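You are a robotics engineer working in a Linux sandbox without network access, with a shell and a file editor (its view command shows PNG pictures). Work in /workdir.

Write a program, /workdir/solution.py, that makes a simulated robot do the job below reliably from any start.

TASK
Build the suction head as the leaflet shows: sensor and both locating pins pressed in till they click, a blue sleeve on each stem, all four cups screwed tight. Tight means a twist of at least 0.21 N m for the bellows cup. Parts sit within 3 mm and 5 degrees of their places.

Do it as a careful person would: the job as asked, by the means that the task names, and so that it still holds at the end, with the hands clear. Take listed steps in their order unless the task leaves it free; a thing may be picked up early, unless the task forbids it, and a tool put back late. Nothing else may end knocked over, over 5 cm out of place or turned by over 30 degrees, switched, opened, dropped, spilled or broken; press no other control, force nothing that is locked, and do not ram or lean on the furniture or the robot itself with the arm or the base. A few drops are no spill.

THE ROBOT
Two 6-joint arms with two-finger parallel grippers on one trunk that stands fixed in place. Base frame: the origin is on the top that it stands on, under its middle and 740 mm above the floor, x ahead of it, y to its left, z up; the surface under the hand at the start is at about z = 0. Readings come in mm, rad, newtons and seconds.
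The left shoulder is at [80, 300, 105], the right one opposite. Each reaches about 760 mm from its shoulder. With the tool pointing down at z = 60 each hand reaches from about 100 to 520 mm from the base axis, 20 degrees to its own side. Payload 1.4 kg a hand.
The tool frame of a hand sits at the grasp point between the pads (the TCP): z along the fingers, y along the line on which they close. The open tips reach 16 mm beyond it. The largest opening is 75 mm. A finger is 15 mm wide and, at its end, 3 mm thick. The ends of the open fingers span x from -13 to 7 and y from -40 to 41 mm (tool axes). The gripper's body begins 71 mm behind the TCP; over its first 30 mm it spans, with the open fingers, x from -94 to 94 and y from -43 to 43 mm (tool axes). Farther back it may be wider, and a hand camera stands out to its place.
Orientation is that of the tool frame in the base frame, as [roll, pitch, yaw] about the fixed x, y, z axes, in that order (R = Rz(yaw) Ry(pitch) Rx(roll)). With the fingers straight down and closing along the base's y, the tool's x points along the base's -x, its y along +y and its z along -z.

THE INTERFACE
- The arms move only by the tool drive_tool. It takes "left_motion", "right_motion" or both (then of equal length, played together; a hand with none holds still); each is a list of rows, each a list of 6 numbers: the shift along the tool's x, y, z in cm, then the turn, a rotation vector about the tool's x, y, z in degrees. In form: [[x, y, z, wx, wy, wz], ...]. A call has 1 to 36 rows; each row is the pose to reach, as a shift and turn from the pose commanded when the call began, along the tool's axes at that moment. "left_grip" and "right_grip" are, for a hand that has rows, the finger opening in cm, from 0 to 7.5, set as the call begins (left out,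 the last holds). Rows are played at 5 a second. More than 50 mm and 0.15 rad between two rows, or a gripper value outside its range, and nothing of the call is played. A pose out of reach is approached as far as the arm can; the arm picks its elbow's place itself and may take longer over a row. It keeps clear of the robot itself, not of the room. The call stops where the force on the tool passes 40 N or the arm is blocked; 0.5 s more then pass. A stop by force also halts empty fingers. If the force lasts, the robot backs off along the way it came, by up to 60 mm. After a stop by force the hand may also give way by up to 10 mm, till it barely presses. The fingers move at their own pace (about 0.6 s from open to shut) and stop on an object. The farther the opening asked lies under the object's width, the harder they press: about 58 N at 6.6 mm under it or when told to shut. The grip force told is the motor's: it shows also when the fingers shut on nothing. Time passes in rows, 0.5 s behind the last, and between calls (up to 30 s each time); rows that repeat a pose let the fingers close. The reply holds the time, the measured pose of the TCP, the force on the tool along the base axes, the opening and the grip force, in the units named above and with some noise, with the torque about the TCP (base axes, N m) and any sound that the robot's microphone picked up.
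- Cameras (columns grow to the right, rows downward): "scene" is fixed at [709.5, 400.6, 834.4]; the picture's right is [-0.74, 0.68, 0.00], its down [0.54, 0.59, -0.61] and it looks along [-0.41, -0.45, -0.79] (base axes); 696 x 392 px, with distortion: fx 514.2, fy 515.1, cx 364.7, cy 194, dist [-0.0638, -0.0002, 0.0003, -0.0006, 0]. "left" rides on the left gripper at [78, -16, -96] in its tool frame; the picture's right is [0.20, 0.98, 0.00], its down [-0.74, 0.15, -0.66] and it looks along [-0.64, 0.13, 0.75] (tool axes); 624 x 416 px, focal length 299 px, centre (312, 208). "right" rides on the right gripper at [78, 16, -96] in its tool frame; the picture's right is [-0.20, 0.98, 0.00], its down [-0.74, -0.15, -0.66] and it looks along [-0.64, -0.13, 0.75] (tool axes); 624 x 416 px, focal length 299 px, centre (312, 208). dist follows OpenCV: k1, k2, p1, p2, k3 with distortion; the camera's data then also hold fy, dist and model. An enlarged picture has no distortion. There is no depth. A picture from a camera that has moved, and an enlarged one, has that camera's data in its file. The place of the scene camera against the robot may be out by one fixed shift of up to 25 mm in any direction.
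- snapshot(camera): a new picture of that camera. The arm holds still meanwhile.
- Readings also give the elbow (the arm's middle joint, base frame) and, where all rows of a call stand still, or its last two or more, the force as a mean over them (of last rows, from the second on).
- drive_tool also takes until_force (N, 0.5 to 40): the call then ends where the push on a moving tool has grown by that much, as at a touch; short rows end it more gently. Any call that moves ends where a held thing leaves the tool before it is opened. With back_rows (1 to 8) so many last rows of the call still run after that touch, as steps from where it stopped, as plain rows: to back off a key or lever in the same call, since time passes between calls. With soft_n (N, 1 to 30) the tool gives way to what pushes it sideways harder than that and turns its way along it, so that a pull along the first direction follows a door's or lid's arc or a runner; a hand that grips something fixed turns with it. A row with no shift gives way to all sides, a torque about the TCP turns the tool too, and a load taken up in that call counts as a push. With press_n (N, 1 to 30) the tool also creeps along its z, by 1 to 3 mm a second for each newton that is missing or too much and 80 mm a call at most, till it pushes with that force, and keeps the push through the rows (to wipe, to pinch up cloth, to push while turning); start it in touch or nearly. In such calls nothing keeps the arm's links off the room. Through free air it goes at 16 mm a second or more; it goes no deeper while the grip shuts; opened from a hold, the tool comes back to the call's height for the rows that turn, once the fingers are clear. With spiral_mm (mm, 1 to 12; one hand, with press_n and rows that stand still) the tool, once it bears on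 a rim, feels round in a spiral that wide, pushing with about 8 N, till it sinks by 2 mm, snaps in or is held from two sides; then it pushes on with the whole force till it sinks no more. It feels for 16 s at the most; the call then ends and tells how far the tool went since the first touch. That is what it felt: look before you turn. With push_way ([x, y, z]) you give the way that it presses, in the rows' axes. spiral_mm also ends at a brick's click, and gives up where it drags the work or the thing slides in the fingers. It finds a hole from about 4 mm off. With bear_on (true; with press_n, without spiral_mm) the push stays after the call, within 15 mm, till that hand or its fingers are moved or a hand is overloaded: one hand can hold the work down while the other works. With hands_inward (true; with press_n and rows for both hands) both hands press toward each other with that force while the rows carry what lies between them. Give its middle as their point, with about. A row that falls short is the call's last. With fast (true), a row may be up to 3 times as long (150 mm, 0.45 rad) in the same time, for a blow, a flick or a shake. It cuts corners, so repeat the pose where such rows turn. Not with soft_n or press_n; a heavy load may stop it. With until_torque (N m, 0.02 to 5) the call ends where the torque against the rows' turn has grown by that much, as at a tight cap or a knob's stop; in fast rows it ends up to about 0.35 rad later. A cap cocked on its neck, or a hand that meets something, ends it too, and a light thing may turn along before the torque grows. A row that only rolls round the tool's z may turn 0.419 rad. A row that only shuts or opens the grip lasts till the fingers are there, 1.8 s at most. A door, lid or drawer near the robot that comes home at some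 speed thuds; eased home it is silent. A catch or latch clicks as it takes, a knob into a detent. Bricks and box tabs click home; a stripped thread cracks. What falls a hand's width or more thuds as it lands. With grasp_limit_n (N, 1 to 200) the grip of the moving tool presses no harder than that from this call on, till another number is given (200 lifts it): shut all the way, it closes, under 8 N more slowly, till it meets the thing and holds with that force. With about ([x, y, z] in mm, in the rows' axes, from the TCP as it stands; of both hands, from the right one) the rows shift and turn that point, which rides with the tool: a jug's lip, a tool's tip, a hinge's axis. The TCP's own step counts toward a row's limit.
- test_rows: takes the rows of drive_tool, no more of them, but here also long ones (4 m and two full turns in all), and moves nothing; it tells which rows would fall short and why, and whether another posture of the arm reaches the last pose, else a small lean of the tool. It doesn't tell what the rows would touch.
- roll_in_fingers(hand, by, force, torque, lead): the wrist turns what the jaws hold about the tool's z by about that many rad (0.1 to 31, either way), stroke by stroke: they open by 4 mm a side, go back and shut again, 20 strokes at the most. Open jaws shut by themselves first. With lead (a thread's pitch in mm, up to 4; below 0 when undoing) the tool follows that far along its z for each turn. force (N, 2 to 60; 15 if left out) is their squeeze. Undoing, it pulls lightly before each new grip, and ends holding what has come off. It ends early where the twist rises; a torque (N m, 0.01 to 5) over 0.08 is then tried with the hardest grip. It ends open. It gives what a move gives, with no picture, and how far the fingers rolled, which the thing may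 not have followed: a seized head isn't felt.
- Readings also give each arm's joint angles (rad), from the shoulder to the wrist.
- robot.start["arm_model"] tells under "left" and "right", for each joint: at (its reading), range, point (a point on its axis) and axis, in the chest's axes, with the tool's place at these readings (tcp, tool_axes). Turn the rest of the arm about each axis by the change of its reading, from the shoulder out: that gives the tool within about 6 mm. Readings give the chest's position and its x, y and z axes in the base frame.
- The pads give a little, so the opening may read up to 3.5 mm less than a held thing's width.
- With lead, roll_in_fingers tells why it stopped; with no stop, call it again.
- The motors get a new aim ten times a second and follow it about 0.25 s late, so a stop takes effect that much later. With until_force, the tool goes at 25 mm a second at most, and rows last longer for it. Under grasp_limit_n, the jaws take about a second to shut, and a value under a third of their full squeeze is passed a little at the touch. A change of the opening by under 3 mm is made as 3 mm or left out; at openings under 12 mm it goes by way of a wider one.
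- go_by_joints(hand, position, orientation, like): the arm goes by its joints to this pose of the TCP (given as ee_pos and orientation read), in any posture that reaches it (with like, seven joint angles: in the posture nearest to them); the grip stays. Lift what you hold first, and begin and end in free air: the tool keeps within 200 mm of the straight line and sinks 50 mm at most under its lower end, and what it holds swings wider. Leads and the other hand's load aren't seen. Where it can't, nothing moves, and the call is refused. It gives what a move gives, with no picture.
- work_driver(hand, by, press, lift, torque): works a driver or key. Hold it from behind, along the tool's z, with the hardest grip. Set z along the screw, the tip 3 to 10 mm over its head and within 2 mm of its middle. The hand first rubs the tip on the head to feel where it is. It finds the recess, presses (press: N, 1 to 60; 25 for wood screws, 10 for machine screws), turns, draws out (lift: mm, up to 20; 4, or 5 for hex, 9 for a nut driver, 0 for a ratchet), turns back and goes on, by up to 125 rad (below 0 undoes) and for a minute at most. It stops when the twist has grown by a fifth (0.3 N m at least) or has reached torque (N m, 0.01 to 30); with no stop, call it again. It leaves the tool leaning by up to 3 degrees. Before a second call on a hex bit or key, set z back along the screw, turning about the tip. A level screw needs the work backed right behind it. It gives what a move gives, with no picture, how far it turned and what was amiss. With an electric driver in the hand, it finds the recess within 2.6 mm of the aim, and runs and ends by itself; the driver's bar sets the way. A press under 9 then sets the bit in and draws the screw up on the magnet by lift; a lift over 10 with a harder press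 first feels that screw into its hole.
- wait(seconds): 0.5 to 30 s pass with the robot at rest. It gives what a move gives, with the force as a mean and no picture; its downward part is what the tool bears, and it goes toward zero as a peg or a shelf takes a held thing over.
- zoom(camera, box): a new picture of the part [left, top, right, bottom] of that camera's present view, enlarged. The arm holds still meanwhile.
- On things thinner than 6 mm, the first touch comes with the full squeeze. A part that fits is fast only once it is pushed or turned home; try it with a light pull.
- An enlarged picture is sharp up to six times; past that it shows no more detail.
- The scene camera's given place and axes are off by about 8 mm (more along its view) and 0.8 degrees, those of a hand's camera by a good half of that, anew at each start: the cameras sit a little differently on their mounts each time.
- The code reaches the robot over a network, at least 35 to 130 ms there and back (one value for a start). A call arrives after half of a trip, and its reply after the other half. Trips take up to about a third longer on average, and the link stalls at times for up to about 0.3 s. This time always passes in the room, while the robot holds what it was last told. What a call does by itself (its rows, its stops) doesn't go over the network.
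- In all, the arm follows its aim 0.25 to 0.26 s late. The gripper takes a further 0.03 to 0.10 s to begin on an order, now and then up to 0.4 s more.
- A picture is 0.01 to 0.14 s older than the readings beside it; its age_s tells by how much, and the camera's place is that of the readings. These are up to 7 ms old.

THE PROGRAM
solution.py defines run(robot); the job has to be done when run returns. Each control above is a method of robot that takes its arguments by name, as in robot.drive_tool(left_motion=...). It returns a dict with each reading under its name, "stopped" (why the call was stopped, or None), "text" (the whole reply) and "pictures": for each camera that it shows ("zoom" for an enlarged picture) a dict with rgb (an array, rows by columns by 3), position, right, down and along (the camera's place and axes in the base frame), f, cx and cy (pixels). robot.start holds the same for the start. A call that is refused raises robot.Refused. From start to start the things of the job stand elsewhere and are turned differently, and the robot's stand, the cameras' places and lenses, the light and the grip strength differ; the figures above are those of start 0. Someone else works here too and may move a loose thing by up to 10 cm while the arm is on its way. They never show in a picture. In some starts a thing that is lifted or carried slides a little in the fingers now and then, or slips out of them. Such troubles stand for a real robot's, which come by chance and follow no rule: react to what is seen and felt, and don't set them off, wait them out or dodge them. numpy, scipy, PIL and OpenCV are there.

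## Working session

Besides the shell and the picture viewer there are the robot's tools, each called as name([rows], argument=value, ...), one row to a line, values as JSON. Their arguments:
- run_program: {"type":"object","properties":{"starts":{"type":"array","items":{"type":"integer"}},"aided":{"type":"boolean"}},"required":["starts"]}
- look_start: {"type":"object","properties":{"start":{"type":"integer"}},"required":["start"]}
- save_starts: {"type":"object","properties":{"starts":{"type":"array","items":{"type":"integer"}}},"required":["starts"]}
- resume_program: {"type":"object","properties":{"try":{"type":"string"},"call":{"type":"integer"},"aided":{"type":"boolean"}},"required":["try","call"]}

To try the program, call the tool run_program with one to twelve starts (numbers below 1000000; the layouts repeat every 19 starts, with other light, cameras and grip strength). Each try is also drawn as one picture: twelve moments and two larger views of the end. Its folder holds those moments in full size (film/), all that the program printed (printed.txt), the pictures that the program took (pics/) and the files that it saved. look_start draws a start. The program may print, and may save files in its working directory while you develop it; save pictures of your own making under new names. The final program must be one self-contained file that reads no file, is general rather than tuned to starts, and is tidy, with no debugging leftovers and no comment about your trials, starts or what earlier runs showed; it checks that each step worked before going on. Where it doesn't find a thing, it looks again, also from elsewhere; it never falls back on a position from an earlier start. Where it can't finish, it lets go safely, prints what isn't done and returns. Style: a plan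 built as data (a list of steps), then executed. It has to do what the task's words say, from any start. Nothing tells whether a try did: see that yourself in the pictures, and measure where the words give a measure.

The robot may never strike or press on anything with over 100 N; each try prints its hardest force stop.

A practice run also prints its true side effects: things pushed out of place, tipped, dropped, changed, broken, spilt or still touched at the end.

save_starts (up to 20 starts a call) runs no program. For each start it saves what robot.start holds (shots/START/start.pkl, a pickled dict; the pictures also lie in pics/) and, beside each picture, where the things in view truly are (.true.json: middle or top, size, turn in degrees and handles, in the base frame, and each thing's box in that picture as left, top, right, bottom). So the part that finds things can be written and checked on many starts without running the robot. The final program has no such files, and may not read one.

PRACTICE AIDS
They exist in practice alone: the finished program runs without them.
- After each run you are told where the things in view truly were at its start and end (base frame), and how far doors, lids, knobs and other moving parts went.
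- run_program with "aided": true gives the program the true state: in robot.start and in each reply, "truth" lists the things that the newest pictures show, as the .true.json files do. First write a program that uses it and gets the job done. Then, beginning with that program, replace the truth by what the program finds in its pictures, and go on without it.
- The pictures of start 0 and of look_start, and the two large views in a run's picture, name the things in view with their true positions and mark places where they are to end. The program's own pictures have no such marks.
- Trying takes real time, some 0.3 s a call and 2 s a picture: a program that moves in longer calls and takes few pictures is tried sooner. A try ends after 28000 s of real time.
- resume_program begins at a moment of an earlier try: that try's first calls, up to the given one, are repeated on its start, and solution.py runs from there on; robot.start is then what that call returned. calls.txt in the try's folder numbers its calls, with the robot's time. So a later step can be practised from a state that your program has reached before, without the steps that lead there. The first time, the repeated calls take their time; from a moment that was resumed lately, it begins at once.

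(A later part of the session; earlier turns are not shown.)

```bash
cd /workdir && cat src/j_fit.py src/k_run.py
```

```text
# ---------------------------------------------------------------- fitting parts

PITCH = 1.25
TWIST = 0.47
ATTEMPTS = 10


class Job(Handling):
    """The steps of the work."""

    def seat_of(self, step, height=0.0, plate=None):
        """The pose of a part whose foot is on the step's seat, so high over the plate."""
        return (self.bench.plate if plate is None else plate) @ pose((*step.seat, height))

    def measure_at_seat(self, arm, step):
        """The pose of the seat's mouth; what the hand holds is measured afresh in the same pictures."""
        points = apply(self.seat_of(step), patch(10, 10, 0, 20))
        views = self.hand_views(arm, np.vstack([points, apply(arm.tool @ arm.grip, step.kind.shape.hull())]))
        if arm.held and not self.sight_grip(arm, views):
            raise Setback(f"the {step.kind.name} is not made out in the fingers")
        return self.seat_of(step, step.kind.mouth, self.sight_plate(arm, views))

    def height_on_seat(self, arm, step, expected):
        """How high over the plate the hand camera shows the foot of the step's part, or None."""
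        def tried(height):
            place = self.seat_of(step, height, plate)
            shape = Group([(kind.shape, np.eye(4))], self.bench.screens(place, ()))
            fit = find_edges(views[::-1], shape, lambda x: inverse(views[0].camera) @ place @ pose(x), np.zeros(3),
                             np.array([0.5, 0.5, 3]), grid(0, 0, (2.5, 0.5)), (3, 2, 1.5), keep=1)
            log('  on seat', height, fit.x, fit.share, fit.count, show=(views, shape, fit) if height == expected else None)  #DEV
            return fit.share * (fit.count > 30), height + fit.x[2]

        kind = step.kind
        views = self.hand_views(arm, np.vstack([apply(self.seat_of(step, height), kind.shape.hull())
                                                for height in (kind.home, kind.mouth)]))
        plate = self.sight_plate(arm, views)
        share, height = tried(expected)
        if share < 0.7:
            share, height = max(tried(height) for height in np.arange(kind.home, kind.mouth + 1, 4))
        return height if share > 0.5 else None

    def inspect(self, step):
        """Looks whether the step's part is on its seat, from elsewhere too if need be; returns its height or None."""
        arm, built = self.busy, self.bench.built
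        for posture in [None] + self.plate_postures(arm, 4):
            if posture is not None:
                self.go(arm, posture, OPEN)
            expected = built.pop(step.key)
            height = self.height_on_seat(arm, step, expected)
            built[step.key] = expected if height is None else max(height, step.kind.home)
            if height is not None:
                return height
        del built[step.key]
        self.find_another(step.kind, self.seat_of(step)[:3, 3])
        return None

    def check(self, step):
        height = self.inspect(step)
        log('checked', step.kind.name, height and height - step.kind.home)  #DEV
        if height is None or height > step.kind.home + 2:
            raise Setback(f"the {step.kind.name} is not home on its seat")
        self.bench.built[step.key] = step.kind.home

    def line_up(self, arm, step, offset):
        """Brings the held part to just over its seat, offset along the heading; returns the seat's mouth."""
        cost, heading, _ = self.best_heading(arm, step, arm.grip)
        if cost == np.inf:
            raise Setback(f"the {step.kind.name} cannot be fitted as it is held")
        self.go(arm, self.seat_path(arm, step, arm.grip, heading)[-1])
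        for attempt in range(6):
            mouth = shifted(self.measure_at_seat(arm, step), turn("z", heading)[:, 0] * offset)
            foot = inverse(mouth) @ arm.tool @ arm.grip
            log('  foot', foot[:3, 3], foot[:2, 2] / DEG)  #DEV
            if 0 < foot[2, 3] < HOVER + 3 and norm(foot[:2, 3]) < 0.4 + 0.12 * attempt and norm(foot[:2, 2]) < 1.2 * DEG:
                break
            arm.ease_onto(self.tool_at(arm, mouth, heading, -HOVER))
        return mouth

    def tool_at(self, arm, mouth, heading, depth):
        """The tool's pose when it holds a part at this heading and so deep in the seat."""
        return mouth @ flat_pose(0, 0, heading - bearing(mouth[:, 0]), -depth) @ inverse(arm.grip)

    def feel_in(self, arm, mouth):
        """Lowers the part, and draws it about if it stands on the seat's rim; tells whether it went in."""
        self.lower(arm, mouth, 5.0, force=1.0)
        inward = bearing((mouth - arm.tool @ arm.grip)[:3, 3])
        for angle in inward + np.array([0, 120, -120]) * DEG:
            if self.depth(arm, mouth) < 2.3:
                aside = (mouth - arm.tool @ arm.grip)[:3, 3] * (1, 1, 0) + 1.2 * turn("z", angle)[:, 0]
                self.lower(arm, mouth, 5.0, aside=aside)
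        if 1.4 < self.depth(arm, mouth) < 3:
            self.lower(arm, mouth, 8.0, force=1.0)
        return self.depth(arm, mouth) >= 3

    def enter(self, step):
        """Fetches a part and lowers it until its foot is in the seat; returns the arm and the seat's mouth."""
        arm = self.fetch(step)
        for offset in (0, 0, 1.2, -1.2, 0, 2.4, -2.4):
            mouth = self.line_up(arm, step, offset)
            arm.heard = ""
            if self.feel_in(arm, mouth):
                return arm, mouth
            log('! missed', step.kind.name)  #DEV
            self.withdraw(arm, mouth)
        raise Setback(f"the {step.kind.name} does not enter its seat")

    def come_round(self, step):
        """Lowers open fingers round the part on the step's seat.

        Returns the arm, the seat's mouth, the hand's heading and how far the hand can turn from it.
        """
        kind = step.kind
        ways = [(self.best_heading(arm, step, grip_for(kind, lean), 4), arm, lean) for arm in self.arms for lean in LEANS]
        (cost, heading, span), arm, lean = min(ways, key=lambda w: w[0][0] + 10 * abs(w[2]) + 4 * (not w[1].sightings))
        if cost == np.inf:
            raise Setback(f"no hand can get round the {kind.name} on its seat")
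        self.calibrate(arm)
        arm.grip, arm.heard = grip_for(kind, lean), ""
        self.go(arm, self.seat_path(arm, step, arm.grip, heading)[-1], kind.width + PLAY)
        mouth = self.measure_at_seat(arm, step)
        arm.ease_onto(self.tool_at(arm, mouth, heading, -HOVER - 6))
        arm.ease_onto(self.tool_at(arm, mouth, heading, kind.mouth - self.bench.built[step.key]))
        return arm, mouth, heading, span

    def grip_on_seat(self, arm, step):
        arm.set_fingers(0)
        if not arm.holds(step.kind):
            raise Setback(f"the fingers did not close on the {step.kind.name}")

    def hold_in_seat(self, step):
        """Gets a part into its seat, or takes hold of the one that is there; returns the arm and the seat's mouth."""
        if step.key not in self.bench.built:
            return self.enter(step)
        arm, mouth, _, _ = self.come_round(step)
        self.grip_on_seat(arm, step)
        return arm, mouth

    def withdraw(self, arm, mouth):
        self.lower(arm, mouth, -8.0)
        arm.relax()

    def leave(self, arm, step, mouth):
        """Lets go of the part on its seat and lifts the fingers off it."""
        kind = step.kind
        self.bench.built[step.key] = np.clip(kind.mouth - self.depth(arm, mouth), kind.home, kind.mouth)
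        self.let_go(arm, kind)
        self.rise(arm, kind.shape.height - kind.hold + 12)

    def press_in(self, step):
        """Presses a part into its hole, harder and harder, until it clicks."""
        arm, mouth = self.hold_in_seat(step)
        for force in (2, 6, 10, 15, 20, 25, 30, 35):
            self.lower(arm, mouth, -step.kind.home, force)
            if "snap" in arm.heard or "click" in arm.heard:
                break
        else:
            if arm.held and self.depth(arm, mouth) < -step.kind.home - 1:
                self.withdraw(arm, mouth)
                raise Setback(f"the {step.kind.name} does not click")
        self.leave(arm, step, mouth)
        self.check(step)

    def slide_on(self, step):
        """Slides a sleeve down its stem to the plate."""
        if self.bench.built.get(step.key, np.inf) > step.kind.home + 2:
            arm, mouth = self.hold_in_seat(step)
            self.lower(arm, mouth, step.kind.mouth - 3)
            for force in (1, 3, 6):
                self.lower(arm, mouth, step.kind.mouth, force)
                if self.depth(arm, mouth) > step.kind.mouth - 1.5:
                    break
            if arm.held and self.depth(arm, mouth) < 6:
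                self.withdraw(arm, mouth)
                raise Setback("the sleeve does not go down its stem")
            self.leave(arm, step, mouth)
        self.check(step)

    def screw_on(self, step):
        """Sets a cup on its stem with a first turn, takes it anew and screws it tight."""
        if step.key not in self.bench.built:
            arm, mouth = self.enter(step)
            _, heading, span = self.best_heading(arm, step, arm.grip)
            if span:
                self.stroke(arm, mouth, heading - span)
            self.leave(arm, step, mouth)
        self.tighten(step)
        self.check(step)

    def angle_to(self, arm, heading):
        """How far the hand has to turn inward to get to the heading."""
        return wrapped(bearing((arm.tool @ arm.grip)[:, 0]) - heading - 1.2) + 1.2

    def stroke(self, arm, mouth, last):
        """Turns the cup in until the hand has the last heading; tells whether the twist rose before that."""
        angle, depth = self.angle_to(arm, last), self.depth(arm, mouth)
        path = [arm.reach(self.tool_at(arm, mouth, last + angle - turned, depth + PITCH * turned / (2 * np.pi)))
                for turned in np.linspace(0, angle, 2 + int(abs(angle) / 0.16))[1:]]
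        try:
            arm.follow(path, push=arm.lead_for(arm.grip[:3, 3], -2 * UP), until_torque=0.35)
        except Stop as stop:
            log('  stop', str(stop)[20:60], self.angle_to(arm, last) / DEG, arm.torque)  #DEV
            if "torque" not in str(stop):
                raise
            return True
        log('  stroke', angle / DEG, (inverse(mouth) @ arm.tool @ arm.grip)[:3, 3], arm.force, arm.torque, arm.width)  #DEV
        return False

    def snug(self, arm, mouth, last, idle):
        """Turns on in small steps; tells whether the twist got to its mark over the idle one."""
        depth, before = self.depth(arm, mouth), 0.0
        for left in np.arange(self.angle_to(arm, last) - 4 * DEG, -4 * DEG, -4 * DEG)[:8]:
            arm.follow([arm.reach(self.tool_at(arm, mouth, last + left, depth))], push=np.zeros(6))
            twist = arm.torque[2] - idle
            log('  snug', left / DEG, self.angle_to(arm, last) / DEG, twist, arm.force, arm.heard)  #DEV
            if twist > TWIST and before > 0.6 * TWIST:
                return True
            before = twist
        return False

    def tighten(self, step):
        """Screws the cup that stands on its stem home, stroke by stroke, and twists it tight."""
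        arm, mouth, first, span = self.come_round(step)
        depth, idle = CUPS.mouth - self.bench.built[step.key], [0.05]
        for count in range(int(6 * 2 * np.pi / span)):
            self.grip_on_seat(arm, step)
            if self.stroke(arm, mouth, first - span):
                if self.snug(arm, mouth, first - span, np.clip(np.median(idle), 0, 0.2)):
                    log('tight', round(np.degrees((count + 1) * span - self.angle_to(arm, first - span))), 'lean', round(lean_of(arm.grip) / DEG), 'idle', np.median(idle))  #DEV
                    return self.leave(arm, step, mouth)
            else:
                idle.append(arm.torque[2])
            turned = span - self.angle_to(arm, first - span)
            depth = min(depth + PITCH * turned / (2 * np.pi), CUPS.mouth - CUPS.home)
            self.let_go(arm, CUPS)
            arm.follow([arm.reach(self.tool_at(arm, mouth, first - angle, depth))
                        for angle in np.linspace(turned, 0, 12)[1:]])
        raise Setback("the cup does not get tight")

    # -- going on after a setback

    def get_free(self, step):
        """Leaves a part that is in its seat there, opens fingers that carry nothing, and lifts the hand.

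        Tells whether a part has been lost on the way.
        """
        arm, lost = self.busy, False
        arm.relax()
        if arm.held:
            foot = (inverse(self.seat_of(step, step.kind.mouth)) @ arm.tool @ arm.grip)[:3, 3]
            lost = arm.is_empty and norm(foot[:2]) > 12
            log('lost' if arm.is_empty else '  held', arm.width, foot, arm.heard)  #DEV
            if lost:
                arm.held = None
            elif arm.is_empty or norm(foot[:2]) < 4 and foot[2] < -2.5:
                self.leave(arm, step, self.seat_of(step, step.kind.mouth))
        if not arm.held and arm.opening == 0:
            self.let_go(arm, step.kind)
        self.rise(arm, 20)
        return lost

    def recover(self, step, attempt):
        """Frees the hand and finds out what has become of the step's part; a stubborn one is taken anew."""
        if self.busy is None:
            return
        if self.get_free(step):
            self.find_another(step.kind, self.busy.tool[:3, 3])
        elif step.key in self.bench.built:
            self.inspect(step)
        elif self.busy.held and attempt % 3 == 0:
            self.set_down(self.busy, step)

    def carry_out(self, step):
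        """Does the step, beginning anew after each setback; the last setback is passed on."""
        for attempt in range(ATTEMPTS):
            try:
                if attempt:
                    self.recover(step, attempt)
                return step.action(self, step)
            except (Setback, self.robot.Refused) as setback:
                log('SETBACK', step.kind and step.kind.name, step.seat, setback)  #DEV
                if attempt == ATTEMPTS - 1:
                    raise

    def finish(self, unfinished=None):
        """Sets down what is still held from an unfinished step and takes the hand out of the way."""
        if self.busy is not None:
            if unfinished:
                self.get_free(unfinished)
            if self.busy.held:
                self.set_down(self.busy, unfinished)
            self.go(self.busy, self.homes[self.busy], OPEN)

    def prepare(self, step):
        """Begins with a fresh look at the bench."""
        self.bench, self.scene_fault = Bench(), np.eye(4)
        for arm in self.arms:
            arm.forget_calibration()
        self.get_ready()
        log('plate', self.bench.plate[:3, 3], bearing(self.bench.plate[:, 0]) / DEG, len(self.bench.parts))  #DEV


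# ---------------------------------------------------------------- the plan

@dataclass(frozen=True)
class Step:
    """What to do, with which kind of part, and where on the plate."""
    words: str
    action: object
    kind: Kind = None
    seat: tuple = None

    @property
    def key(self):
        return self.kind, self.seat


PLAN = ([Step("find the plate and the parts", Job.prepare),
         Step("press the sensor in", Job.press_in, SENSORS, (0, 0))]
        + [Step(f"press locating pin {n} in", Job.press_in, PINS, seat) for n, seat in enumerate(PIN_PLACES, 1)]
        + [Step(f"slide sleeve {n} on", Job.slide_on, SLEEVES, seat) for n, seat in enumerate(STEM_PLACES, 1)]
        + [Step(f"screw cup {n} tight", Job.screw_on, CUPS, seat) for n, seat in enumerate(STEM_PLACES, 1)])


def run(robot):
    job, undone = Job(robot), list(PLAN)
    try:
        while undone:
            job.carry_out(undone[0])
            undone.pop(0)
    except (Setback, robot.Refused) as setback:
        print(f"Stopped: {setback}. Not done: {', '.join(step.words for step in undone)}.")
    for _ in range(3):
        try:
            job.finish(*undone[:1])
            break
        except (Setback, robot.Refused) as setback:
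            print(f"The hand is not clear yet: {setback}.")
    if not undone:
        print("The suction head is built.")
```

```bash
cd /workdir && cat src/h_work.py
```

```text
# ---------------------------------------------------------------- the robot at the bench

FLOOR = 62.0
HOVER = 3.0
PLAY = 9.0
REGRIP_COST = 20.0
TUCKED = 0.24
LEANS = np.array([0, 10, 20, 28, 36, 43, 48, -14, -26]) * DEG
GRIP_POINT = np.array([1.0, 0, 11.0])
SURROUNDINGS = Slab(50, 50, -30, []).hull()


def grip_for(kind, lean):
    """The pose in the tool's frame of a standing part that is taken with this lean."""
    axes = hand_axes(0, lean)
    return inverse(pose(UP * (kind.hold + kind.spare * abs(np.sin(lean))) - axes @ GRIP_POINT, axes))


def perch(swing, roll=0.0, tuck=0.0):
    """A high, drawn-in posture from which the hand camera overlooks the bench."""
    return np.array([swing, -0.1 - tuck, 1.75 + tuck, 1.3, 0, roll])


def is_in_sight(arm, posture, point, obstacles):
    eye = (arm.tool_in(posture) @ arm.mount)[:3, 3]
    return obstacles.distance(np.linspace(point, eye, 20)[1:], 20.0).min() > 0


class Cell:
    """Both arms and the bench: getting about, looking round and measuring."""

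    def __init__(self, robot):
        self.robot, self.bench = robot, Bench()
        self.arms = [Arm(robot, hand) for hand in BASES]
        self.homes = {arm: perch(arm.read[0], arm.read[5]) for arm in self.arms}
        self.filled = np.vstack([arm.balls() for arm in self.arms])
        self.scene_fault = np.eye(4)
        self.busy = None

    # -- getting about

    def obstacles(self, arm, without=None):
        found = self.bench.obstacles(without)
        for other in self.arms:
            if other is not arm:
                balls = other.balls(self.homes[other] if other is self.busy else None)
                found.balls = np.vstack([found.balls, balls[balls[:, 3] > 9]])
        return found

    def load(self, arm):
        return arm.carried(max(arm.width, arm.opening), arm.held and arm.held.kind, arm.grip)

    def rise(self, arm, height=None):
        """Lifts the hand by the height, or until it and what it holds are over the things on the table."""
        if height is None:
            balls = self.load(arm)
            height = FLOOR + 12 - (apply(arm.tool @ inverse(arm.end), balls[:, :3])[:, 2] - balls[:, 3]).min()
        heights = np.linspace(0, height, 2 + int(abs(height) / 8))[1:]
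        while height > 1 and len(heights):
            path = arm.column(arm.tool, heights, straight=-8)
            if path is not None:
                return arm.follow(path, step=12)
            heights = heights[:-1]

    def go(self, arm, goal, opening=None):
        """Moves through free air."""
        if self.busy not in (None, arm):
            idle, self.busy = self.busy, None
            self.go(idle, self.homes[idle])
        self.busy = arm
        self.rise(arm)
        obstacles, balls = self.obstacles(arm), self.load(arm)
        if opening is not None and opening > arm.width:
            balls = np.vstack([balls, arm.carried(opening)])
        for wanted in (22, 10):
            way = find_way(lambda q: obstacles.clearance(arm, q, balls, FLOOR), arm.posture, goal, wanted)
            if way is not None:
                arm.follow(way[1:], opening=opening)
                break
        if way is None or norm((arm.tool - arm.tool_in(goal))[:3, 3]) > 25:
            raise Setback(f"the {arm.hand} arm finds no free way")

    def find_home(self, arm):
        """A perch near the arm's present posture that keeps well off everything."""
        postures = np.array([perch(arm.read[0] + swing, arm.read[5], tuck)
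                             for swing in np.linspace(-0.6, 0.6, 9) for tuck in (0, TUCKED / 2, TUCKED)])
        postures = postures[np.abs(postures[:, 0]) < 1.7]
        gaps = self.obstacles(arm).clearance(arm, postures, self.load(arm), FLOOR)
        return postures[np.argmax(np.minimum(gaps, 40) - 0.06 * travel(postures, arm.posture))]

    def perches(self, arm, tuck=0.0):
        ahead = bearing(self.bench.plate[:3, 3] - BASES[arm.hand])
        postures = [perch(np.clip(ahead + k * 0.62, -1.7, 1.7), 0, tuck) for k in (0, 1, -1, 2, -2)]
        gaps = self.obstacles(arm).clearance(arm, np.array(postures), self.load(arm), FLOOR)
        return [posture for posture, gap in zip(postures, gaps) if gap > 25] or [self.homes[arm]]

    # -- looking round

    def block_robot(self, view, arms, grow):
        view.block_balls(MAST, grow - 10)
        for arm in self.arms:
            view.block(patch(38 + grow, 102 + grow, 0, 70) + BASES[arm.hand] * (1, 1, 0))
        for arm in arms:
            view.block_balls(arm.balls(), grow)

    def scene_view(self, box=None):
        view = View(picture_from(self.robot, "scene", box))
        view.camera = view.told @ self.scene_fault
        self.block_robot(view, self.arms, 5)
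        view.blocked[view.orange() > 0.5] = 0
        return view

    def hand_view(self, arm, box=None):
        view = arm.look(box)
        self.block_robot(view, [other for other in self.arms if other is not arm], 8)
        return view

    def hand_views(self, arm, points, margin=12):
        """The hand camera's whole picture, and an enlargement of the part that shows the points."""
        whole = self.hand_view(arm)
        return [whole, self.hand_view(arm, whole.box_round(points, margin))]

    def scene_overlooks(self):
        return overlooks(View(self.robot.start["pictures"]["scene"]), self.bench.plate[:3, 3])

    def survey_from_above(self):
        if self.scene_overlooks():
            view = self.scene_view()
            self.bench.follow_leaflet(view)
            self.bench.survey(view, 7.0)

    def survey_by_hand(self, arm, view):
        if arm.held:
            view.block(apply(arm.tool @ arm.grip, arm.held.kind.shape.hull() * 1.2))
        self.bench.survey(view, 5.0)

    def by_use(self):
        """The arms, the one that is at work first."""
        return sorted(self.arms, key=lambda arm: (not arm.sightings, arm is not self.busy))

    def views_all_over(self, near):
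        """Gives ever new views of the table, most of them round a point, each with the camera that took it."""
        spots = self.bench.table_spots() + 10 * UP
        worth = 1 / (1 + (norm((spots - near)[:, :2]) / 100) ** 2)
        for arm in self.by_use():
            untried = norm(spots - BASES[arm.hand]) < 760
            cameras = [(functools.partial(self.hand_view, arm), 0.85), (self.scene_view, 0.15)]
            with suppress(Setback):
                self.calibrate(arm)
                while (worth * untried).max() > 0.01:
                    spot = spots[np.argmax(worth * untried)]
                    untried &= norm(spots - spot) > 45
                    for posture in self.viewpoints(arm, spot, 1):
                        with suppress(Setback):
                            self.go(arm, posture, OPEN)
                        log(' lookout', arm.hand, spot, (worth * untried).max())  #DEV
                        for camera, gain in cameras[:1 + self.scene_overlooks()]:
                            view = camera()
                            yield view, camera
                            worth *= 1 - gain * view.read(view.blocked == 0, spots) * overlooks(view, spots)

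    def leads(self, kind, near):
        """Gives parts of this kind that may be there, as more and more of the bench is seen."""
        def is_fresh(spot):
            return sum(norm((spot - other)[:2]) < 20 for other in tried) < 3

        bench, known, tried = self.bench, list(self.bench.parts), []
        yield from sorted(bench.in_empty_slots(kind), key=lambda part: norm(part.spot - near))
        for view, camera in self.views_all_over(near):
            spots = sorted(filter(is_fresh, bench.unknown_things(view)), key=lambda spot: norm(spot - near))[:3]
            tried += spots
            found = [bench.recognised(camera(view.box_round(spot + SURROUNDINGS)), kind, spot) for spot in spots]
            yield from filter(None, found)
            bench.survey(view, 7.0)
            for part in bench.parts_of(kind):
                if part not in known and is_fresh(part.spot):
                    tried += [part.spot] * 2
                    yield part

    def find_another(self, kind, near):
        """Searches the bench, if a part of this kind is lacking, for one that rests in whatever way."""
        return self.bench.lacks(kind) and any(self.confirm(part) for part in self.leads(kind, near))

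    def by_nearness(self):
        """The arms, the one nearer to the plate first."""
        return sorted(self.arms, key=lambda arm: norm(self.bench.plate[:3, 3] - BASES[arm.hand]))

    def first_looks(self):
        """Gives ever new views of a bench that is hardly known yet; the arms move only drawn in."""
        yield [self.scene_view()]
        for arm in self.arms:
            self.homes[arm] = perch(arm.read[0], arm.read[5], TUCKED)
            arm.follow([self.homes[arm]])
        yield [self.scene_view()] + [self.hand_view(arm) for arm in self.arms]
        arm = self.by_nearness()[0]
        for posture in self.perches(arm, TUCKED)[:3]:
            with suppress(Setback):
                self.go(arm, posture)
            yield [self.scene_view(), self.hand_view(arm)]

    def locate(self):
        """Finds the plate and the leaflet roughly; while they do not show plainly, it looks from more places."""
        for views in self.first_looks():
            for view in views:
                clarity = self.bench.find_plate(view)
            self.bench.set_walls(self.filled)
            if clarity > 0.6:
                return
        if clarity < 0.25:
            raise Setback("the plate and the leaflet are not to be seen")

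    def get_ready(self):
        """Finds the plate, calibrates the arm nearer to it and the scene camera, and surveys the bench."""
        self.locate()
        bench, (main, other) = self.bench, self.by_nearness()
        self.homes = {arm: self.find_home(arm) for arm in self.arms}
        if norm((other.tool - bench.plate)[:2, 3]) < 250:
            self.go(other, self.homes[other])
        self.calibrate(main)
        with suppress(Setback):
            ahead = bearing(bench.leaflet[:3, 3] - BASES[main.hand])
            self.go(main, min(self.perches(main), key=lambda posture: abs(posture[0] - ahead)))
            bench.follow_leaflet(self.hand_view(main))
        bench.set_walls(self.filled)
        bench.doubt = 8.0
        self.homes = {arm: self.find_home(arm) for arm in self.arms}
        self.go(other, self.homes[other])
        bench.doubt = 0.0
        with suppress(Setback):
            self.step_aside(main)
        self.calibrate_scene_camera()
        self.survey_from_above()

    def step_aside(self, arm):
        """Perches the arm where it hides least of the plate and its surroundings from the scene camera."""
        def hidden(posture):
            view = View(self.robot.start["pictures"]["scene"])
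            view.block_balls(arm.balls(posture), 10)
            return sum(view.read(view.blocked, apply(self.bench.plate, points)).mean()
                       for points in (patch(100, 65, 0, 20), patch(350, 180, -40, 35)))

        self.go(arm, min(self.perches(arm), key=hidden))

    def calibrate_scene_camera(self):
        """Finds the scene camera's true pose from where it shows the plate."""
        plate, whole = self.bench.plate, self.scene_view()
        guess, score = best_placing(whole, Colours(whole).plate_marks(), plate[:2, 3], 80, 6, [bearing(plate[:, 0])])
        guess = shifted(guess, UP * PLATE_TOP) if score > 0.25 else plate
        close = self.scene_view(whole.box_round(apply(guess, PLATE.hull()), 8))
        x = np.r_[(plate - guess)[:3, 3] @ whole.told[:3, :3], 0, 0, 0]
        self.scene_fault, spread = small_pose(x), np.array([14, 14, 14, 0.008, 0.008, 0.008])

        def place_of(y):
            return inverse(whole.told @ small_pose(y)) @ plate

        x = fit_edges([whole], PLATE, place_of, x, np.zeros(6), spread, (3, 3, 2)).x
        fit = fit_edges([close], PLATE, place_of, x, np.zeros(6), spread, (6, 4, 3, 2))
        log('scene', score, (plate - guess)[:2, 3], fit.x[:3], fit.x[3:] / DEG, fit.share, fit.count, show=([close], PLATE, fit))  #DEV
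        if fit.share > 0.4:
            self.scene_fault = small_pose(fit.x)

    # -- measuring

    def viewpoints(self, arm, point, count, part=None, covered=False):
        """Postures that show the point, or the part there, and differ from each other as much as they can."""
        obstacles, postures, chosen = self.obstacles(arm, part), [], []
        ahead = bearing(point - BASES[arm.hand])
        for heading, lean, back, height in itertools.product(
                ahead + np.arange(-90, 91, 30) * DEG, (0, 0.2, 0.4), (30, 90, 150, 220), (128, 163)):
            position = point * (1, 1, 0) - turn("z", heading)[:, 0] * back + UP * height
            tool = pose(position, hand_axes(heading, lean))
            seen, posture = unit(apply(inverse(tool @ arm.mount), point)), arm.posture_for(tool)
            if posture is not None and leeway(posture) > 0.1 and abs(seen[0]) < 0.3 and -0.42 < seen[1] < -0.08:
                if covered or is_in_sight(arm, posture, point, obstacles):
                    postures.append(posture)
        if postures:
            gaps = obstacles.clearance(arm, np.array(postures), arm.carried(OPEN), FLOOR)
            postures = np.array(postures)[gaps >= min(15, np.median(gaps))]
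            away = -travel(postures, np.median(postures, 0))
            for _ in range(min(count, len(postures))):
                chosen.append(postures[away.argmax()])
                away = np.min([travel(postures, posture) for posture in chosen], 0)
        return chosen

    def plate_postures(self, arm, count):
        return self.viewpoints(arm, self.bench.plate[:3, 3], count, covered=True)

    def confirm(self, part):
        """Tells whether a hand camera makes the part out from some place; if not, it is forgotten."""
        parts = self.bench.parts
        if part not in parts:
            parts.append(part)
        places = ((arm, posture) for arm in self.by_use() for posture in self.viewpoints(arm, part.middle, 3, part))
        for arm, posture in itertools.islice(places, 3):
            with suppress(Setback):
                self.calibrate(arm)
                self.go(arm, posture, OPEN)
                if self.sight_part(arm, part) or self.sight_anew(arm, part):
                    return True
            if part not in parts:
                return False
        parts.remove(part)
        return False

    def calibrate(self, arm):
        """Shows the plate to the hand camera from several postures, unless that has been done."""
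        for posture in self.plate_postures(arm, 12) if len(arm.sightings) < 3 else ():
            with suppress(Setback):
                self.go(arm, posture, OPEN)
                view = self.hand_view(arm)
                if arm.mount_fits:
                    self.sight_plate(arm, [view])
            if len(arm.sightings) >= 5:
                return
        if len(arm.sightings) < 3:
            raise Setback(f"the {arm.hand} hand's camera does not make out the plate")

    def fit_plate(self, arm, views):
        """The plate's pose in the camera's frame, or None. If it is not where expected, it is sought farther."""
        def place_of(x):
            return expected @ small_pose(x)

        def tried(x, spread, least):
            nearby = grid((6, 1), (6, 1), (3, 3), 0, 0, 0)
            fit = find_edges(views[:1], shape, place_of, x, spread, nearby, (5, 4, 3, 2), keep=2)
            fit = fit_edges(views, shape, place_of, fit.x, np.zeros(6), spread, (2, 1.5))
            log('  plate', fit.x[:3], fit.x[3:] / DEG, fit.share, fit.count, show=(views, shape, fit))  #DEV
            return fit if fit.share > least and fit.count > 60 else None

        expected = inverse(views[0].camera) @ self.bench.plate
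        screens = [(arm.held.kind.shape, inverse(self.bench.plate) @ arm.tool @ arm.grip)] if arm.held else []
        shape = Group([(PLATE, np.eye(4))] + self.bench.fixtures(), screens)
        narrow, wide = np.array([3, 3, 2, 0.01, 0.01, 0.01]), np.array([20, 20, 12, 0.05, 0.05, 0.06])
        fit = tried(np.zeros(6), *((narrow, 0.5) if len(arm.sightings) >= 3 else (wide, 0.72)))
        if fit is None:
            rough = find_edges([views[0].coarse(views[0].orange(), 3)], PLATE, place_of, np.zeros(6), wide,
                               grid((45, 3), (45, 3), (14, 7), 0, 0, (0.2, 0.05)), (5, 4, 3, 2))
            fit = tried(rough.x, wide, 0.72)
        return fit and fit.place

    def sight_plate(self, arm, views):
        """The plate's pose as these views show it, or None. It also goes into the arm's calibration."""
        place = self.fit_plate(arm, views)
        if place is None:
            return None
        if not arm.held or len(arm.sightings) < 14:
            arm.sightings.append((arm.read, place))
            alone = not any(other.sightings for other in self.arms if other is not arm)
            found = arm.calibrate(self.bench.plate, (30, 30, 0.1) if alone else (1, 1, 0.004))
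            self.bench.plate = found if alone else self.bench.plate
            for view in views:
                view.camera = arm.tool @ arm.mount
        return views[0].camera @ place

    def sight_holder(self, views, reach):
        """Measures where the holder stands; tells whether it was made out."""
        bench, camera = self.bench, views[0].camera
        expected = inverse(camera) @ shifted(bench.holder, UP * (HOLDER_TOP - bench.holder[2, 3]))
        stock = [part for part in bench.parts if part.slot is not None]
        group = Group([(HOLDER, np.eye(4))] + [(part.kind.shape, pose((part.slot, 0, -HOLDER_DEPTH))) for part in stock],
                      bench.screens(bench.holder, stock))
        fit = find_edges(views[:1], group, lambda x: expected @ flat_pose(x[0], x[1], x[3], x[2]), np.zeros(4),
                         np.array([reach, reach, 1.2, 0.08]), grid((reach, 1), (reach, 1), (3, 3), (0.004 * reach, 0.02)),
                         shows=lambda points: apply(camera, points)[:, 2] > 0)
        log('  holder', fit.x, fit.share, fit.count, show=(views, group, fit))  #DEV
        bench.holder_missed = fit.share <= 0.4
        if fit.share > 0.4:
            bench.set_holder(camera @ fit.place, 2.0)
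        return fit.share > 0.4

    def sight_part(self, arm, part):
        """Measures where a loose part rests; tells whether it was made out."""
        def place_of(x):
            return inverse(views[0].camera) @ part.kind.resting(spot + x[:3], part.heading + x[3], part.tip)

        def shows(points):
            return apply(views[0].camera, points)[:, 2] > low

        views, reach = self.hand_views(arm, part.hull(), 12 + 2 * part.doubt), 4 + 2.5 * part.doubt
        made_out = part.slot is None or self.sight_holder(views, reach)
        if made_out:
            shape = Group([(part.kind.shape, np.eye(4))], self.bench.screens(part.place, [part]))
            if part.slot is None:
                spot, low = part.footing, -9
                trials = grid((reach, 0.6), (reach, 0.6), (2, 2), (0.1 * part.lying, 0.05))
            else:
                spot, low, reach, trials = part.spot, HOLDER_TOP - 2, 1.0, grid(0, 0, 0, 0)
            spread = np.array([reach, reach, 0.6, 0.1 * part.lying + 1e-4])
            fit = max((find_edges(order, shape, place_of, np.zeros(4), spread, trials, shows=shows)
                       for order in (views, views[::-1])), key=lambda found: found.share)
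            log('  part', part.kind.name, part.spot, part.tip, fit.x, fit.share, fit.count, show=(views, shape, fit))  #DEV
            made_out = fit.share > 0.48 and fit.count > 30
        if made_out:
            part.spot, part.heading, part.doubt = spot + fit.x[:3], part.heading + fit.x[3], 1.0
            self.bench.block_parts(views[0], [part])
        self.survey_by_hand(arm, views[0])
        return made_out

    def sight_anew(self, arm, part):
        """Like sight_part, for a part that may rest in another way than was thought."""
        if part.slot is not None or part not in self.bench.parts:
            return False
        view = self.hand_views(arm, part.spot + SURROUNDINGS)[1]
        found = self.bench.recognised(view, part.kind, part.footing, [part])
        if found is not None:
            part.spot, part.heading, part.tip, part.doubt = found.spot, found.heading, found.tip, found.doubt
        return found is not None and self.sight_part(arm, part)

    def sight_grip(self, arm, views):
        """Measures how the part sits in the fingers; tells whether it was made out or is merely hidden."""
        def shows(points):
            x, y, z = apply(arm.mount, points).T
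            return (np.abs(y) < arm.width / 2 - 1.5) | (z > Fingers.TIP + 2) | (z < -8)

        def place_of(x):
            return inverse(arm.mount) @ arm.taken_with @ hold @ small_pose(np.r_[x, 0]) @ inverse(hold)

        hold = pose(UP * arm.held.kind.hold)
        shape = Group([(arm.held.kind.shape, np.eye(4))], self.bench.screens(arm.tool @ arm.grip, ()))
        hidden = [view.blocked for view in views]
        for view in views:
            view.blocked = np.zeros_like(view.blocked)
        firm = np.array([0.6, 0.25, 0.6, 0.003, 0.015])
        fit = find_edges(views[::-1], shape, place_of, np.zeros(5), firm, grid((2, 0.5), 0, (2, 0.5), 0, 0),
                         shows=shows, keep=2)
        slid = find_edges(views[::-1], shape, place_of, np.zeros(5), np.array([5, 0.3, 8, 0.005, 0.08]),
                          grid((8, 0.7), 0, (16, 0.7), 0, (0.2, 0.04)), shows=shows, keep=4)
        for view, blocked in zip(views, hidden):
            view.blocked = blocked
        log('  grip', fit.x[:3], fit.x[3:] / DEG, fit.share, fit.count, '|', slid.x[:3], slid.x[3:] / DEG, slid.share, show=(views, shape, fit))  #DEV
        if fit.shown < 50:
            return True
        if slid.share > max(fit.share + 0.08 * (norm(fit.x / firm) < 3), 0.5):
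            log('! slid', slid.x[:3], slid.x[3:] / DEG, fit.share, slid.share, show=(views, shape, slid))  #DEV
            fit, arm.taken_with = slid, arm.mount @ slid.place
        if fit.share > 0.45:
            arm.grip = arm.mount @ fit.place
        return fit.share > 0.45
```

```bash
cd /workdir && cat src/f_bench.py
```

```text
# ---------------------------------------------------------------- finding things on the bench

class Colours:
    """How much each pixel of a view looks like the mat and like the things on it, 0 to 1."""

    def __init__(self, view):
        self.view = view
        green, blue, light = view.ratio(1, 0), view.ratio(2, 1), np.log(view.smooth + 8)
        mat = (green > 0.2) & (blue < 0.25)
        mat = mat if mat.mean() > 0.01 else green >= np.median(green)
        green = green / max(np.median(green[mat]), 0.25)
        blue, light = blue - np.median(blue[mat]), light - np.median(light[mat], 0)
        dim = np.clip(-light[..., 2] / 0.2 - 1.5, 0, 1)
        self.blue = np.clip((blue - 0.12 - 0.2 * dim) / 0.15, 0, 1)
        self.mat = np.clip((green - 0.3) / 0.3, 0, 1) * (1 - self.blue)
        self.orange = view.orange()
        plain = (1 - self.mat) * (1 - self.blue) * (1 - self.orange)
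        self.pale = plain * np.clip(light[..., 0] / 0.4 - 1, 0, 1)
        self.dark = plain * np.clip(-light[..., 1] / 0.3, 0, 1)

    def shown(self, feature):
        """The feature where nothing known stands in the way, else 0."""
        return feature * (self.view.blocked == 0)

    # A mark is (feature, points of a thing, weight): what the picture has to show at these points.

    def plate_marks(self):
        return [(self.shown(self.orange - self.pale - self.mat), patch(88, 54, PLATE_TOP, 13), 1.0),
                (self.shown(self.orange), patch(102, 68, PLATE_TOP - 6, 9, rim=True), -0.6)]

    def leaflet_marks(self):
        points = patch(200, 138, 0, 17) + (0, BOARD_HEIGHT / 2, 0)
        tint = sum(depth * ((np.abs(points[:, 0] - u) < width / 2) & (np.abs(points[:, 1] - v) < height / 2))
                   for u, v, width, height, depth in DRAWINGS)
        board, mat = apply(BOARD, points).round(3), self.shown(self.mat)
        return [(self.shown(self.orange), board, 6 * (tint - 0.25)), (mat, board, -2.0),
                (mat, patch(200, 0, 0, 20) + (0, -108, 0), 0.15)]

    def holder_marks(self, with_sensor):
        cap = ring(3, HOLDER_TOP - HOLDER_DEPTH + SENSOR.height - 1, 3)[0]
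        return [(self.shown(self.pale - self.mat), patch(76, 24, HOLDER_TOP, 9), 1.0),
                (self.shown(self.pale - 0.3 * self.mat), patch(92, 40, HOLDER_TOP - 8, 9, rim=True), -0.8),
                (self.shown(self.orange) - 0.7, cap, 0.4 * with_sensor)]

    def part_marks(self, kind):
        if kind is SLEEVES:
            body = np.vstack([ring(7, z, 5)[0] for z in (3, 11, 20)])
            return [(self.shown(self.blue - self.mat), body, 1.0), (self.blue, ring(32, 11, 10)[0], -1.0)]
        body = np.vstack([ring(r, z, 6)[0] for r, z in ((8, 20), (8, 28), (11, 36), (4, 36))])
        around = np.vstack([ring(r, 22, 12)[0] for r in (36, 44)])
        return [(self.shown(self.dark - self.mat), body, 1.0), (0.3 * self.mat - 3 * self.dark, around, 1.0)]


def patch(half_x, half_y, z, step, rim=False):
    """Points that fill a level rectangle, or only its rim."""
    xs, ys = (np.linspace(-half, half, 1 + int(2 * half / step)) for half in (half_x, half_y))
    return np.array([(x, y, z) for x in xs for y in ys if not rim or abs(x) == half_x or abs(y) == half_y])


def placings(view, marks, middle, span, step, yaws):
    """A thing's scores at the flat poses round the middle, as [yaw, x, y], and the steps in x and y."""
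    border = int(max(norm(points[:, :2]).max() for _, points, _ in marks) / step) + 1
    steps = np.arange(-int(span / step) - border, int(span / step) + border + 1) * step
    ground = np.stack(np.meshgrid(middle[0] + steps, middle[1] + steps, 0, indexing="ij"), -1)[:, :, 0]
    size = len(steps) - 2 * border
    scores = np.zeros((len(yaws), size, size), np.float32)
    for feature, points, weight in marks:
        weights = np.broadcast_to(np.float32(weight / len(points)), len(points))
        for z in np.unique(points[:, 2]):
            level, chosen = view.read(feature, ground + UP * z), points[:, 2] == z
            for score, yaw in zip(scores, yaws):
                cells = np.rint(points[chosen] @ turn("z", yaw).T / step).astype(int) + border
                for (i, j, _), share in zip(cells, weights[chosen]):
                    score += share * level[i:i + size, j:j + size]
    return scores, steps[border:-border]


def best_placing(view, marks, middle, span, step, yaws):
    """The flat pose that scores best, refined on a finer grid, and its score."""
    for _ in range(2):
        scores, steps = placings(view, marks, middle, span, step, yaws)
        k, i, j = np.unravel_index(scores.argmax(), scores.shape)
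        middle, yaw = (middle[0] + steps[i], middle[1] + steps[j]), yaws[k]
        span, step, yaws = 2 * step, step / 3, yaw + np.linspace(-6, 6, 9) * DEG
    return flat_pose(*middle, yaw), float(scores.max())


def guesses(view, marks, step, degrees):
    """A thing's best placings ahead of the robot, one for every 30 degrees by which it may be turned."""
    return [best_placing(view, marks, (350, 0), 480, step, yaws)
            for yaws in np.arange(0, degrees, 6).reshape(-1, 5) * DEG]


def overlooks(view, point):
    """Whether the view looks down on the point steeply enough to place things there."""
    return unit(view.camera[:3, 3] - point)[..., 2] > 0.35


def score_at(view, marks, place):
    return sum(np.mean(view.read(feature, apply(place, points)) * weight) for feature, points, weight in marks)


def peaks(view, marks, middle, span, least):
    """The places of a round thing that score above the least, with their scores, best first."""
    scores, steps = placings(view, marks, middle, span, 3.0, [0.0])
    scores, found = cv2.GaussianBlur(scores[0], (0, 0), 0.8), []
    while scores.max() > least:
        i, j = np.unravel_index(scores.argmax(), scores.shape)
        found.append((np.array([middle[0] + steps[i], middle[1] + steps[j], 0.0]), float(scores.max())))
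        cv2.circle(scores, (int(j), int(i)), 8, 0.0, -1)
    return found


# ---------------------------------------------------------------- what is known of the bench

@dataclass(eq=False)
class Part:
    """A part that is not yet built in. It rests on the spot, which is off by up to doubt.

    It keeps the headings from which it was tried in vain, and the arms that cannot get at it.
    """
    kind: Kind
    spot: np.ndarray
    doubt: float
    heading: float = 0.0
    tip: float = 0.0
    slot: float = None
    tried: tuple = ()
    barred: tuple = ()

    @property
    def place(self):
        return self.kind.resting(self.spot, self.heading, self.tip)

    @property
    def middle(self):
        return apply(self.place, UP * self.kind.shape.height / 2)

    @property
    def top(self):
        return 2 * self.middle[2] - self.spot[2]

    @property
    def lying(self):
        return np.sin(self.tip) > 0.5

    @property
    def footing(self):
        """The spot, at the true height of what the part rests on."""
        return np.r_[self.spot[:2], min((0, HOLDER_TOP, PLATE_TOP), key=lambda level: abs(level - self.spot[2]))]

    def hull(self):
        return apply(self.place, self.kind.shape.hull())


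class Bench:
    """The plate (the pose of its top), the leaflet, the holder and the parts, as last seen."""

    def __init__(self):
        self.plate = self.leaflet = self.holder = None
        self.plate_guesses, self.leaflet_guesses, self.holder_missed = [], [], True
        self.parts, self.built, self.walls = [], {}, []
        self.ground = [base[:2] for base in BASES.values()]
        self.doubt = 30.0

    def fixtures(self):
        """The turned things on the plate, in its frame."""
        return ([(STEM, pose((*seat, 0))) for seat in STEM_PLACES if (CUPS, seat) not in self.built]
                + [(kind.shape, pose((*seat, height))) for (kind, seat), height in self.built.items()])

    def screens(self, frame, without):
        """What may hide a part from a camera, as shapes with their poses in the frame."""
        body = [(PLATE_BLOCK, np.eye(4)), (FLANGE, pose(-UP * PLATE_TOP))]
        things = [(shape, self.plate @ place) for shape, place in body + self.fixtures()]
        things += [(part.kind.shape, part.place) for part in self.parts if part not in without]
        return [(shape, inverse(frame) @ place) for shape, place in things if norm((place - frame)[:3, 3]) < 250]

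    def parts_of(self, kind):
        return [part for part in self.parts if part.kind is kind]

    def lacks(self, kind):
        """Whether fewer parts of this kind are known than the job takes."""
        return len(self.parts_of(kind)) + sum(built is kind for built, _ in self.built) < kind.count

    def in_empty_slots(self, kind):
        """Parts of this kind as they would stand in those of the holder's slots that are thought empty."""
        filled = [part.slot for part in self.parts]
        return [Part(kind, apply(self.holder, (slot, 0, -HOLDER_DEPTH)), 4.0, slot=slot)
                for fitting, slot in HOLDER_SLOTS if fitting is kind and slot not in filled and self.holder is not None]

    def set_holder(self, place, doubt):
        if self.holder is None:
            self.parts += [Part(kind, place[:3, 3], doubt, slot=slot) for kind, slot in HOLDER_SLOTS]
        elif place[:3, 0] @ self.holder[:3, 0] < 0:
            place = place @ flat_pose(0, 0, np.pi)
        self.holder, self.holder_missed = place, False
        for part in self.parts:
            if part.slot is not None:
                part.spot, part.doubt = apply(place, (part.slot, 0, -HOLDER_DEPTH)), doubt

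    def find_plate(self, view):
        """Finds the plate and the leaflet that faces it, in this view or in earlier ones.

        Returns how plainly the two show, 0 to 1.
        """
        colours, pairs = Colours(view), []
        self.plate_guesses += guesses(view, colours.plate_marks(), 9, 180)
        self.leaflet_guesses += guesses(view, colours.leaflet_marks(), 12, 360)
        for (plate, score), (leaflet, leaflet_score) in itertools.product(self.plate_guesses, self.leaflet_guesses):
            (along, _, _, aside), (_, _, _, behind) = (inverse(leaflet) @ plate)[:2]
            facing = abs(along) > 0.9 and abs(aside) < 300 and 150 < -behind < 400
            pairs.append(((score, facing * leaflet_score / 0.6), plate @ flat_pose(0, 0, np.pi * (along < 0)), leaflet))
        scores, plate, self.leaflet = max(pairs, key=lambda pair: sum(pair[0]))
        self.plate = shifted(plate, UP * PLATE_TOP)
        self.scores = scores  #DEV
        log('found', *scores, self.plate[:2, 3], bearing(self.plate[:, 0]) / DEG, self.leaflet[:2, 3], bearing(self.leaflet[:, 0]) / DEG)  #DEV
        return min(scores)

    def set_walls(self, balls):
        """Takes walls to stand behind the leaflet and at the bench's end, but beyond these balls."""
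        along, back = self.plate[:3, :2].T
        nearest = [(back, back @ self.leaflet[:3, 3] + 100), (along, along @ self.plate[:3, 3] + 630)]
        self.walls = [(way, max(far, (balls[:, :3] @ way + balls[:, 3]).max() + 12)) for way, far in nearest]

    def block_plate(self, view):
        view.block(apply(self.plate, np.vstack([PLATE.corners, PLATE.corners - UP * 22])))
        for side in (-1, 1):
            view.block(apply(self.plate, FITTING * (side, 1, 1)))
        for shape, place in self.fixtures():
            view.block(apply(self.plate @ place, shape.hull()))

    def follow_leaflet(self, view):
        """Places the leaflet anew from a view that shows much of it."""
        self.block_plate(view)
        self.leaflet = self.followed(view, Colours(view).leaflet_marks(), self.leaflet, 12, 0.3, 0.03)
        log('leaflet', score_at(view, Colours(view).leaflet_marks(), self.leaflet), self.leaflet[:2, 3], bearing(self.leaflet[:, 0]) / DEG)  #DEV

    def survey(self, view, doubt):
        """Takes in what a view shows of the holder and the parts."""
        colours = Colours(view)
        self.block_plate(view)
        view.block(apply(self.leaflet, LEAFLET_CORNERS * (1.04, 1.08, 1.02)))
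        self.survey_holder(view, colours, doubt)
        self.block_parts(view, [part for part in self.parts if part.kind in (SENSORS, PINS) or part.tip])
        for kind, least in ((SLEEVES, 0.4), (CUPS, 0.7)):
            self.survey_parts(view, colours, kind, least, doubt)

    @staticmethod
    def followed(view, marks, place, step, least, gain):
        """The place of a thing that may have been moved: a new one only if that fits plainly better."""
        yaws = bearing(place[:, 0]) + np.arange(-42, 43, 6) * DEG
        found, score = best_placing(view, marks, place[:2, 3], 130, step, yaws)
        return found if score > max(least, score_at(view, marks, place) + gain) else place

    def survey_holder(self, view, colours, doubt):
        marks = colours.holder_marks(self.holder is None or any(part.slot == 0 for part in self.parts))
        if self.holder_missed:
            place, score = best_placing(view, marks, self.plate[:2, 3], 450, 6, np.arange(0, 180, 7.5) * DEG)
            if score < 0.42 or not self.is_on_table(place[:3, 3], beside_holder=False):
                return
            self.set_holder(shifted(place, UP * HOLDER_TOP), doubt)
        known = flat_pose(*self.holder[:2, 3], bearing(self.holder[:, 0]))
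        place = self.followed(view, marks, known, 6, 0.42, 0.15)
        if place is not known:
            self.set_holder(shifted(place, UP * HOLDER_TOP), doubt)
        view.block(apply(self.holder, HOLDER.hull() * 1.05))

    def block_parts(self, view, parts):
        for part in parts:
            view.block(apply(part.place, part.kind.shape.hull() * (1.4, 1.4, 1.05)))

    def is_on_table(self, position, beside_holder=True):
        """Whether a loose part can stand there: ahead of the robot, beside its feet, and not far from the plate."""
        x, y, _ = apply(inverse(self.plate), position)
        on_foot = norm(position[:2]) < 58 or abs(position[0] - 60) < 44 and abs(abs(position[1]) - 300) < 108
        taken = [(self.plate, (50, 50)), (self.leaflet, (205, 90))]
        if beside_holder and not self.holder_missed:
            taken.append((self.holder, HOLDER.half + 6))
        covered = any((np.abs(apply(inverse(at), position)[:2]) < half).all() for at, half in taken)
        return position[0] > -60 and not on_foot and not covered and abs(x) < 480 and -340 < y < 300

    def survey_parts(self, view, colours, kind, least, doubt):
        seen = []
        for position, _ in peaks(view, colours.part_marks(kind), self.plate[:2, 3], 540, least):
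            if not overlooks(view, position + UP * kind.shape.height) or not self.is_on_table(position):
                continue
            known = [(norm((p.middle - position)[:2]), p) for p in self.parts_of(kind) if p not in seen]
            gap, part = min(known, key=lambda pair: pair[0], default=(np.inf, None))
            if gap > 32:
                part = Part(kind, position, doubt)
                self.parts.append(part)
            elif not part.tip and (doubt < part.doubt or gap > 2.5 * doubt):
                part.spot, part.doubt = position, doubt
            seen.append(part)
        bare = colours.shown(colours.mat)
        for part in [p for p in self.parts_of(kind) if p not in seen]:
            misplaced = part.doubt >= 5 and not self.is_on_table(part.spot)
            if misplaced or view.read(bare, part.middle + patch(6, 6, 0, 4)).mean() > 0.85:
                self.parts.remove(part)

    def forget_doubtful(self):
        """Drops the standing sleeves and cups that were never measured closely, so that they are looked for anew."""
        self.parts = [part for part in self.parts if part.doubt < 5 or part.slot is not None or part.tip]

    def table_spots(self):
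        """A grid of places where a loose part can be."""
        return np.array([spot for spot in apply(self.plate, patch(480, 320, -PLATE_TOP, 40)) if self.is_on_table(spot)])

    def unknown_things(self, view):
        """Spots on the plate, the holder and the table where the view shows something not known to be there."""
        def blobs(odd, level, middle, span, least):
            marks = [(odd, np.vstack([ring(r, level + 9, 4)[0] for r in (3, 7)]), 1.0),
                     (odd, ring(42, level + 9, 10)[0], -1.5)]
            return [spot + UP * level for spot, _ in peaks(view, marks, middle, span, least)]

        def on_top(slab, place, level, colour):
            odd = colours.shown(1 - colour) * view.covered_by(apply(place, slab.corners * 0.95))
            return [spot for spot in blobs(odd, level, place[:2, 3], 120, 0.3)
                    if (np.abs(apply(inverse(place), spot)[:2]) < slab.half).all()]

        colours, blocked = Colours(view), view.blocked.copy()
        self.block_parts(view, self.parts)
        for shape, place in self.fixtures():
            view.block(apply(self.plate @ place, shape.hull() * (1.25, 1.25, 1.03)))
        found = on_top(PLATE, self.plate, PLATE_TOP, colours.orange)
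        self.block_plate(view)
        view.block(apply(self.leaflet, LEAFLET_CORNERS * (1.02, 1.04, 1.02)))
        if not self.holder_missed:
            found += on_top(HOLDER, self.holder, HOLDER_TOP, colours.pale)
            view.block(apply(self.holder, HOLDER.hull() * 1.05))
        found += filter(self.is_on_table, blobs(colours.shown(1 - colours.mat), 0, self.plate[:2, 3], 540, 0.4))
        view.blocked = blocked
        return [spot for spot in found if overlooks(view, spot)]

    def recognised(self, view, kind, spot, without=()):
        """The part of this kind that the view shows resting near the spot in whatever way, or None."""
        def tried(heading, tip):
            def place_of(x):
                return inverse(view.camera) @ kind.resting(spot + x[:3], heading + x[3], tip)

            shape = Group([(kind.shape, np.eye(4))], self.screens(kind.resting(spot, heading, tip), without))
            turning = 0.11 if tip == np.pi / 2 else 1e-4
            fit = find_edges([view], shape, place_of, np.zeros(4), np.array([25, 25, 1, turning]),
                             grid((24, 1), (24, 1), 0, (turning, 0.1)), (6, 4, 3, 2), keep=1)
            share = fit.count / max(fit.shown, 0.8 * len(kind.shape.edges(inverse(fit.place)[:3, 3])[0]))
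            tried.log.append((share, fit.count, heading + fit.x[3], tip, shape, fit))  #DEV
            return share, Part(kind, spot + fit.x[:3], 4.0, heading + fit.x[3], tip)

        tried.log = []  #DEV
        ways = [(0.0, 0.0)] + [(0.0, np.pi)] * (kind is CUPS) + [(k * np.pi / 10, np.pi / 2) for k in range(20)]
        share, part = max((tried(*way) for way in ways), key=lambda pair: pair[0])
        tried.log.sort(key=lambda e: -e[0]); log('recognised', kind.name, spot.round(), part.spot.round(), [(round(float(e[0]), 2), e[1], round(e[2] / DEG), round(e[3] / DEG)) for e in tried.log[:3]], show=([view], *tried.log[0][4:]))  #DEV
        return part if share > 0.45 else None

    def obstacles(self, without=None):
        """What the arms keep off, but for one part or what stands at one seat."""
        found = Obstacles()
        grow = self.doubt
        found.add_box(self.plate, PLATE.half[0] + grow, PLATE.half[1] + grow, 20)
        found.add_box(self.plate, FITTING[:, 0].max() + grow, 8 + grow, 20)
        found.add_post(self.plate[:3, 3], FLANGE.radius, FLANGE.height)
        for shape, place in self.fixtures():
            top = apply(self.plate @ place, UP * shape.height)
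            if tuple(place[:2, 3]) != without:
                found.add_post(top, shape.radius + grow, top[2])
        found.add_block(self.leaflet, [(normal, far + 8 + 0.6 * grow) for normal, far in LEAFLET_FACES])
        for normal, distance in self.walls:
            found.add_block(np.eye(4), [(-normal, -distance)])
        if self.holder is not None:
            found.add_box(self.holder, *HOLDER.half)
        for part in self.parts:
            if part is not without:
                shape = part.kind.shape
                for height in np.linspace(3, shape.height - 3, 5) if part.lying else [0]:
                    found.add_post(apply(part.place, UP * height), shape.radius + part.doubt / 2, part.top)
        for base in BASES.values():
            found.add_box(pose((base[0], base[1], 50)), 48, 112)
        found.add_post((0, 0), 52, 55)
        found.add_post((0, 0), 46, 125)
        found.balls = MAST[:9]
        return found
```

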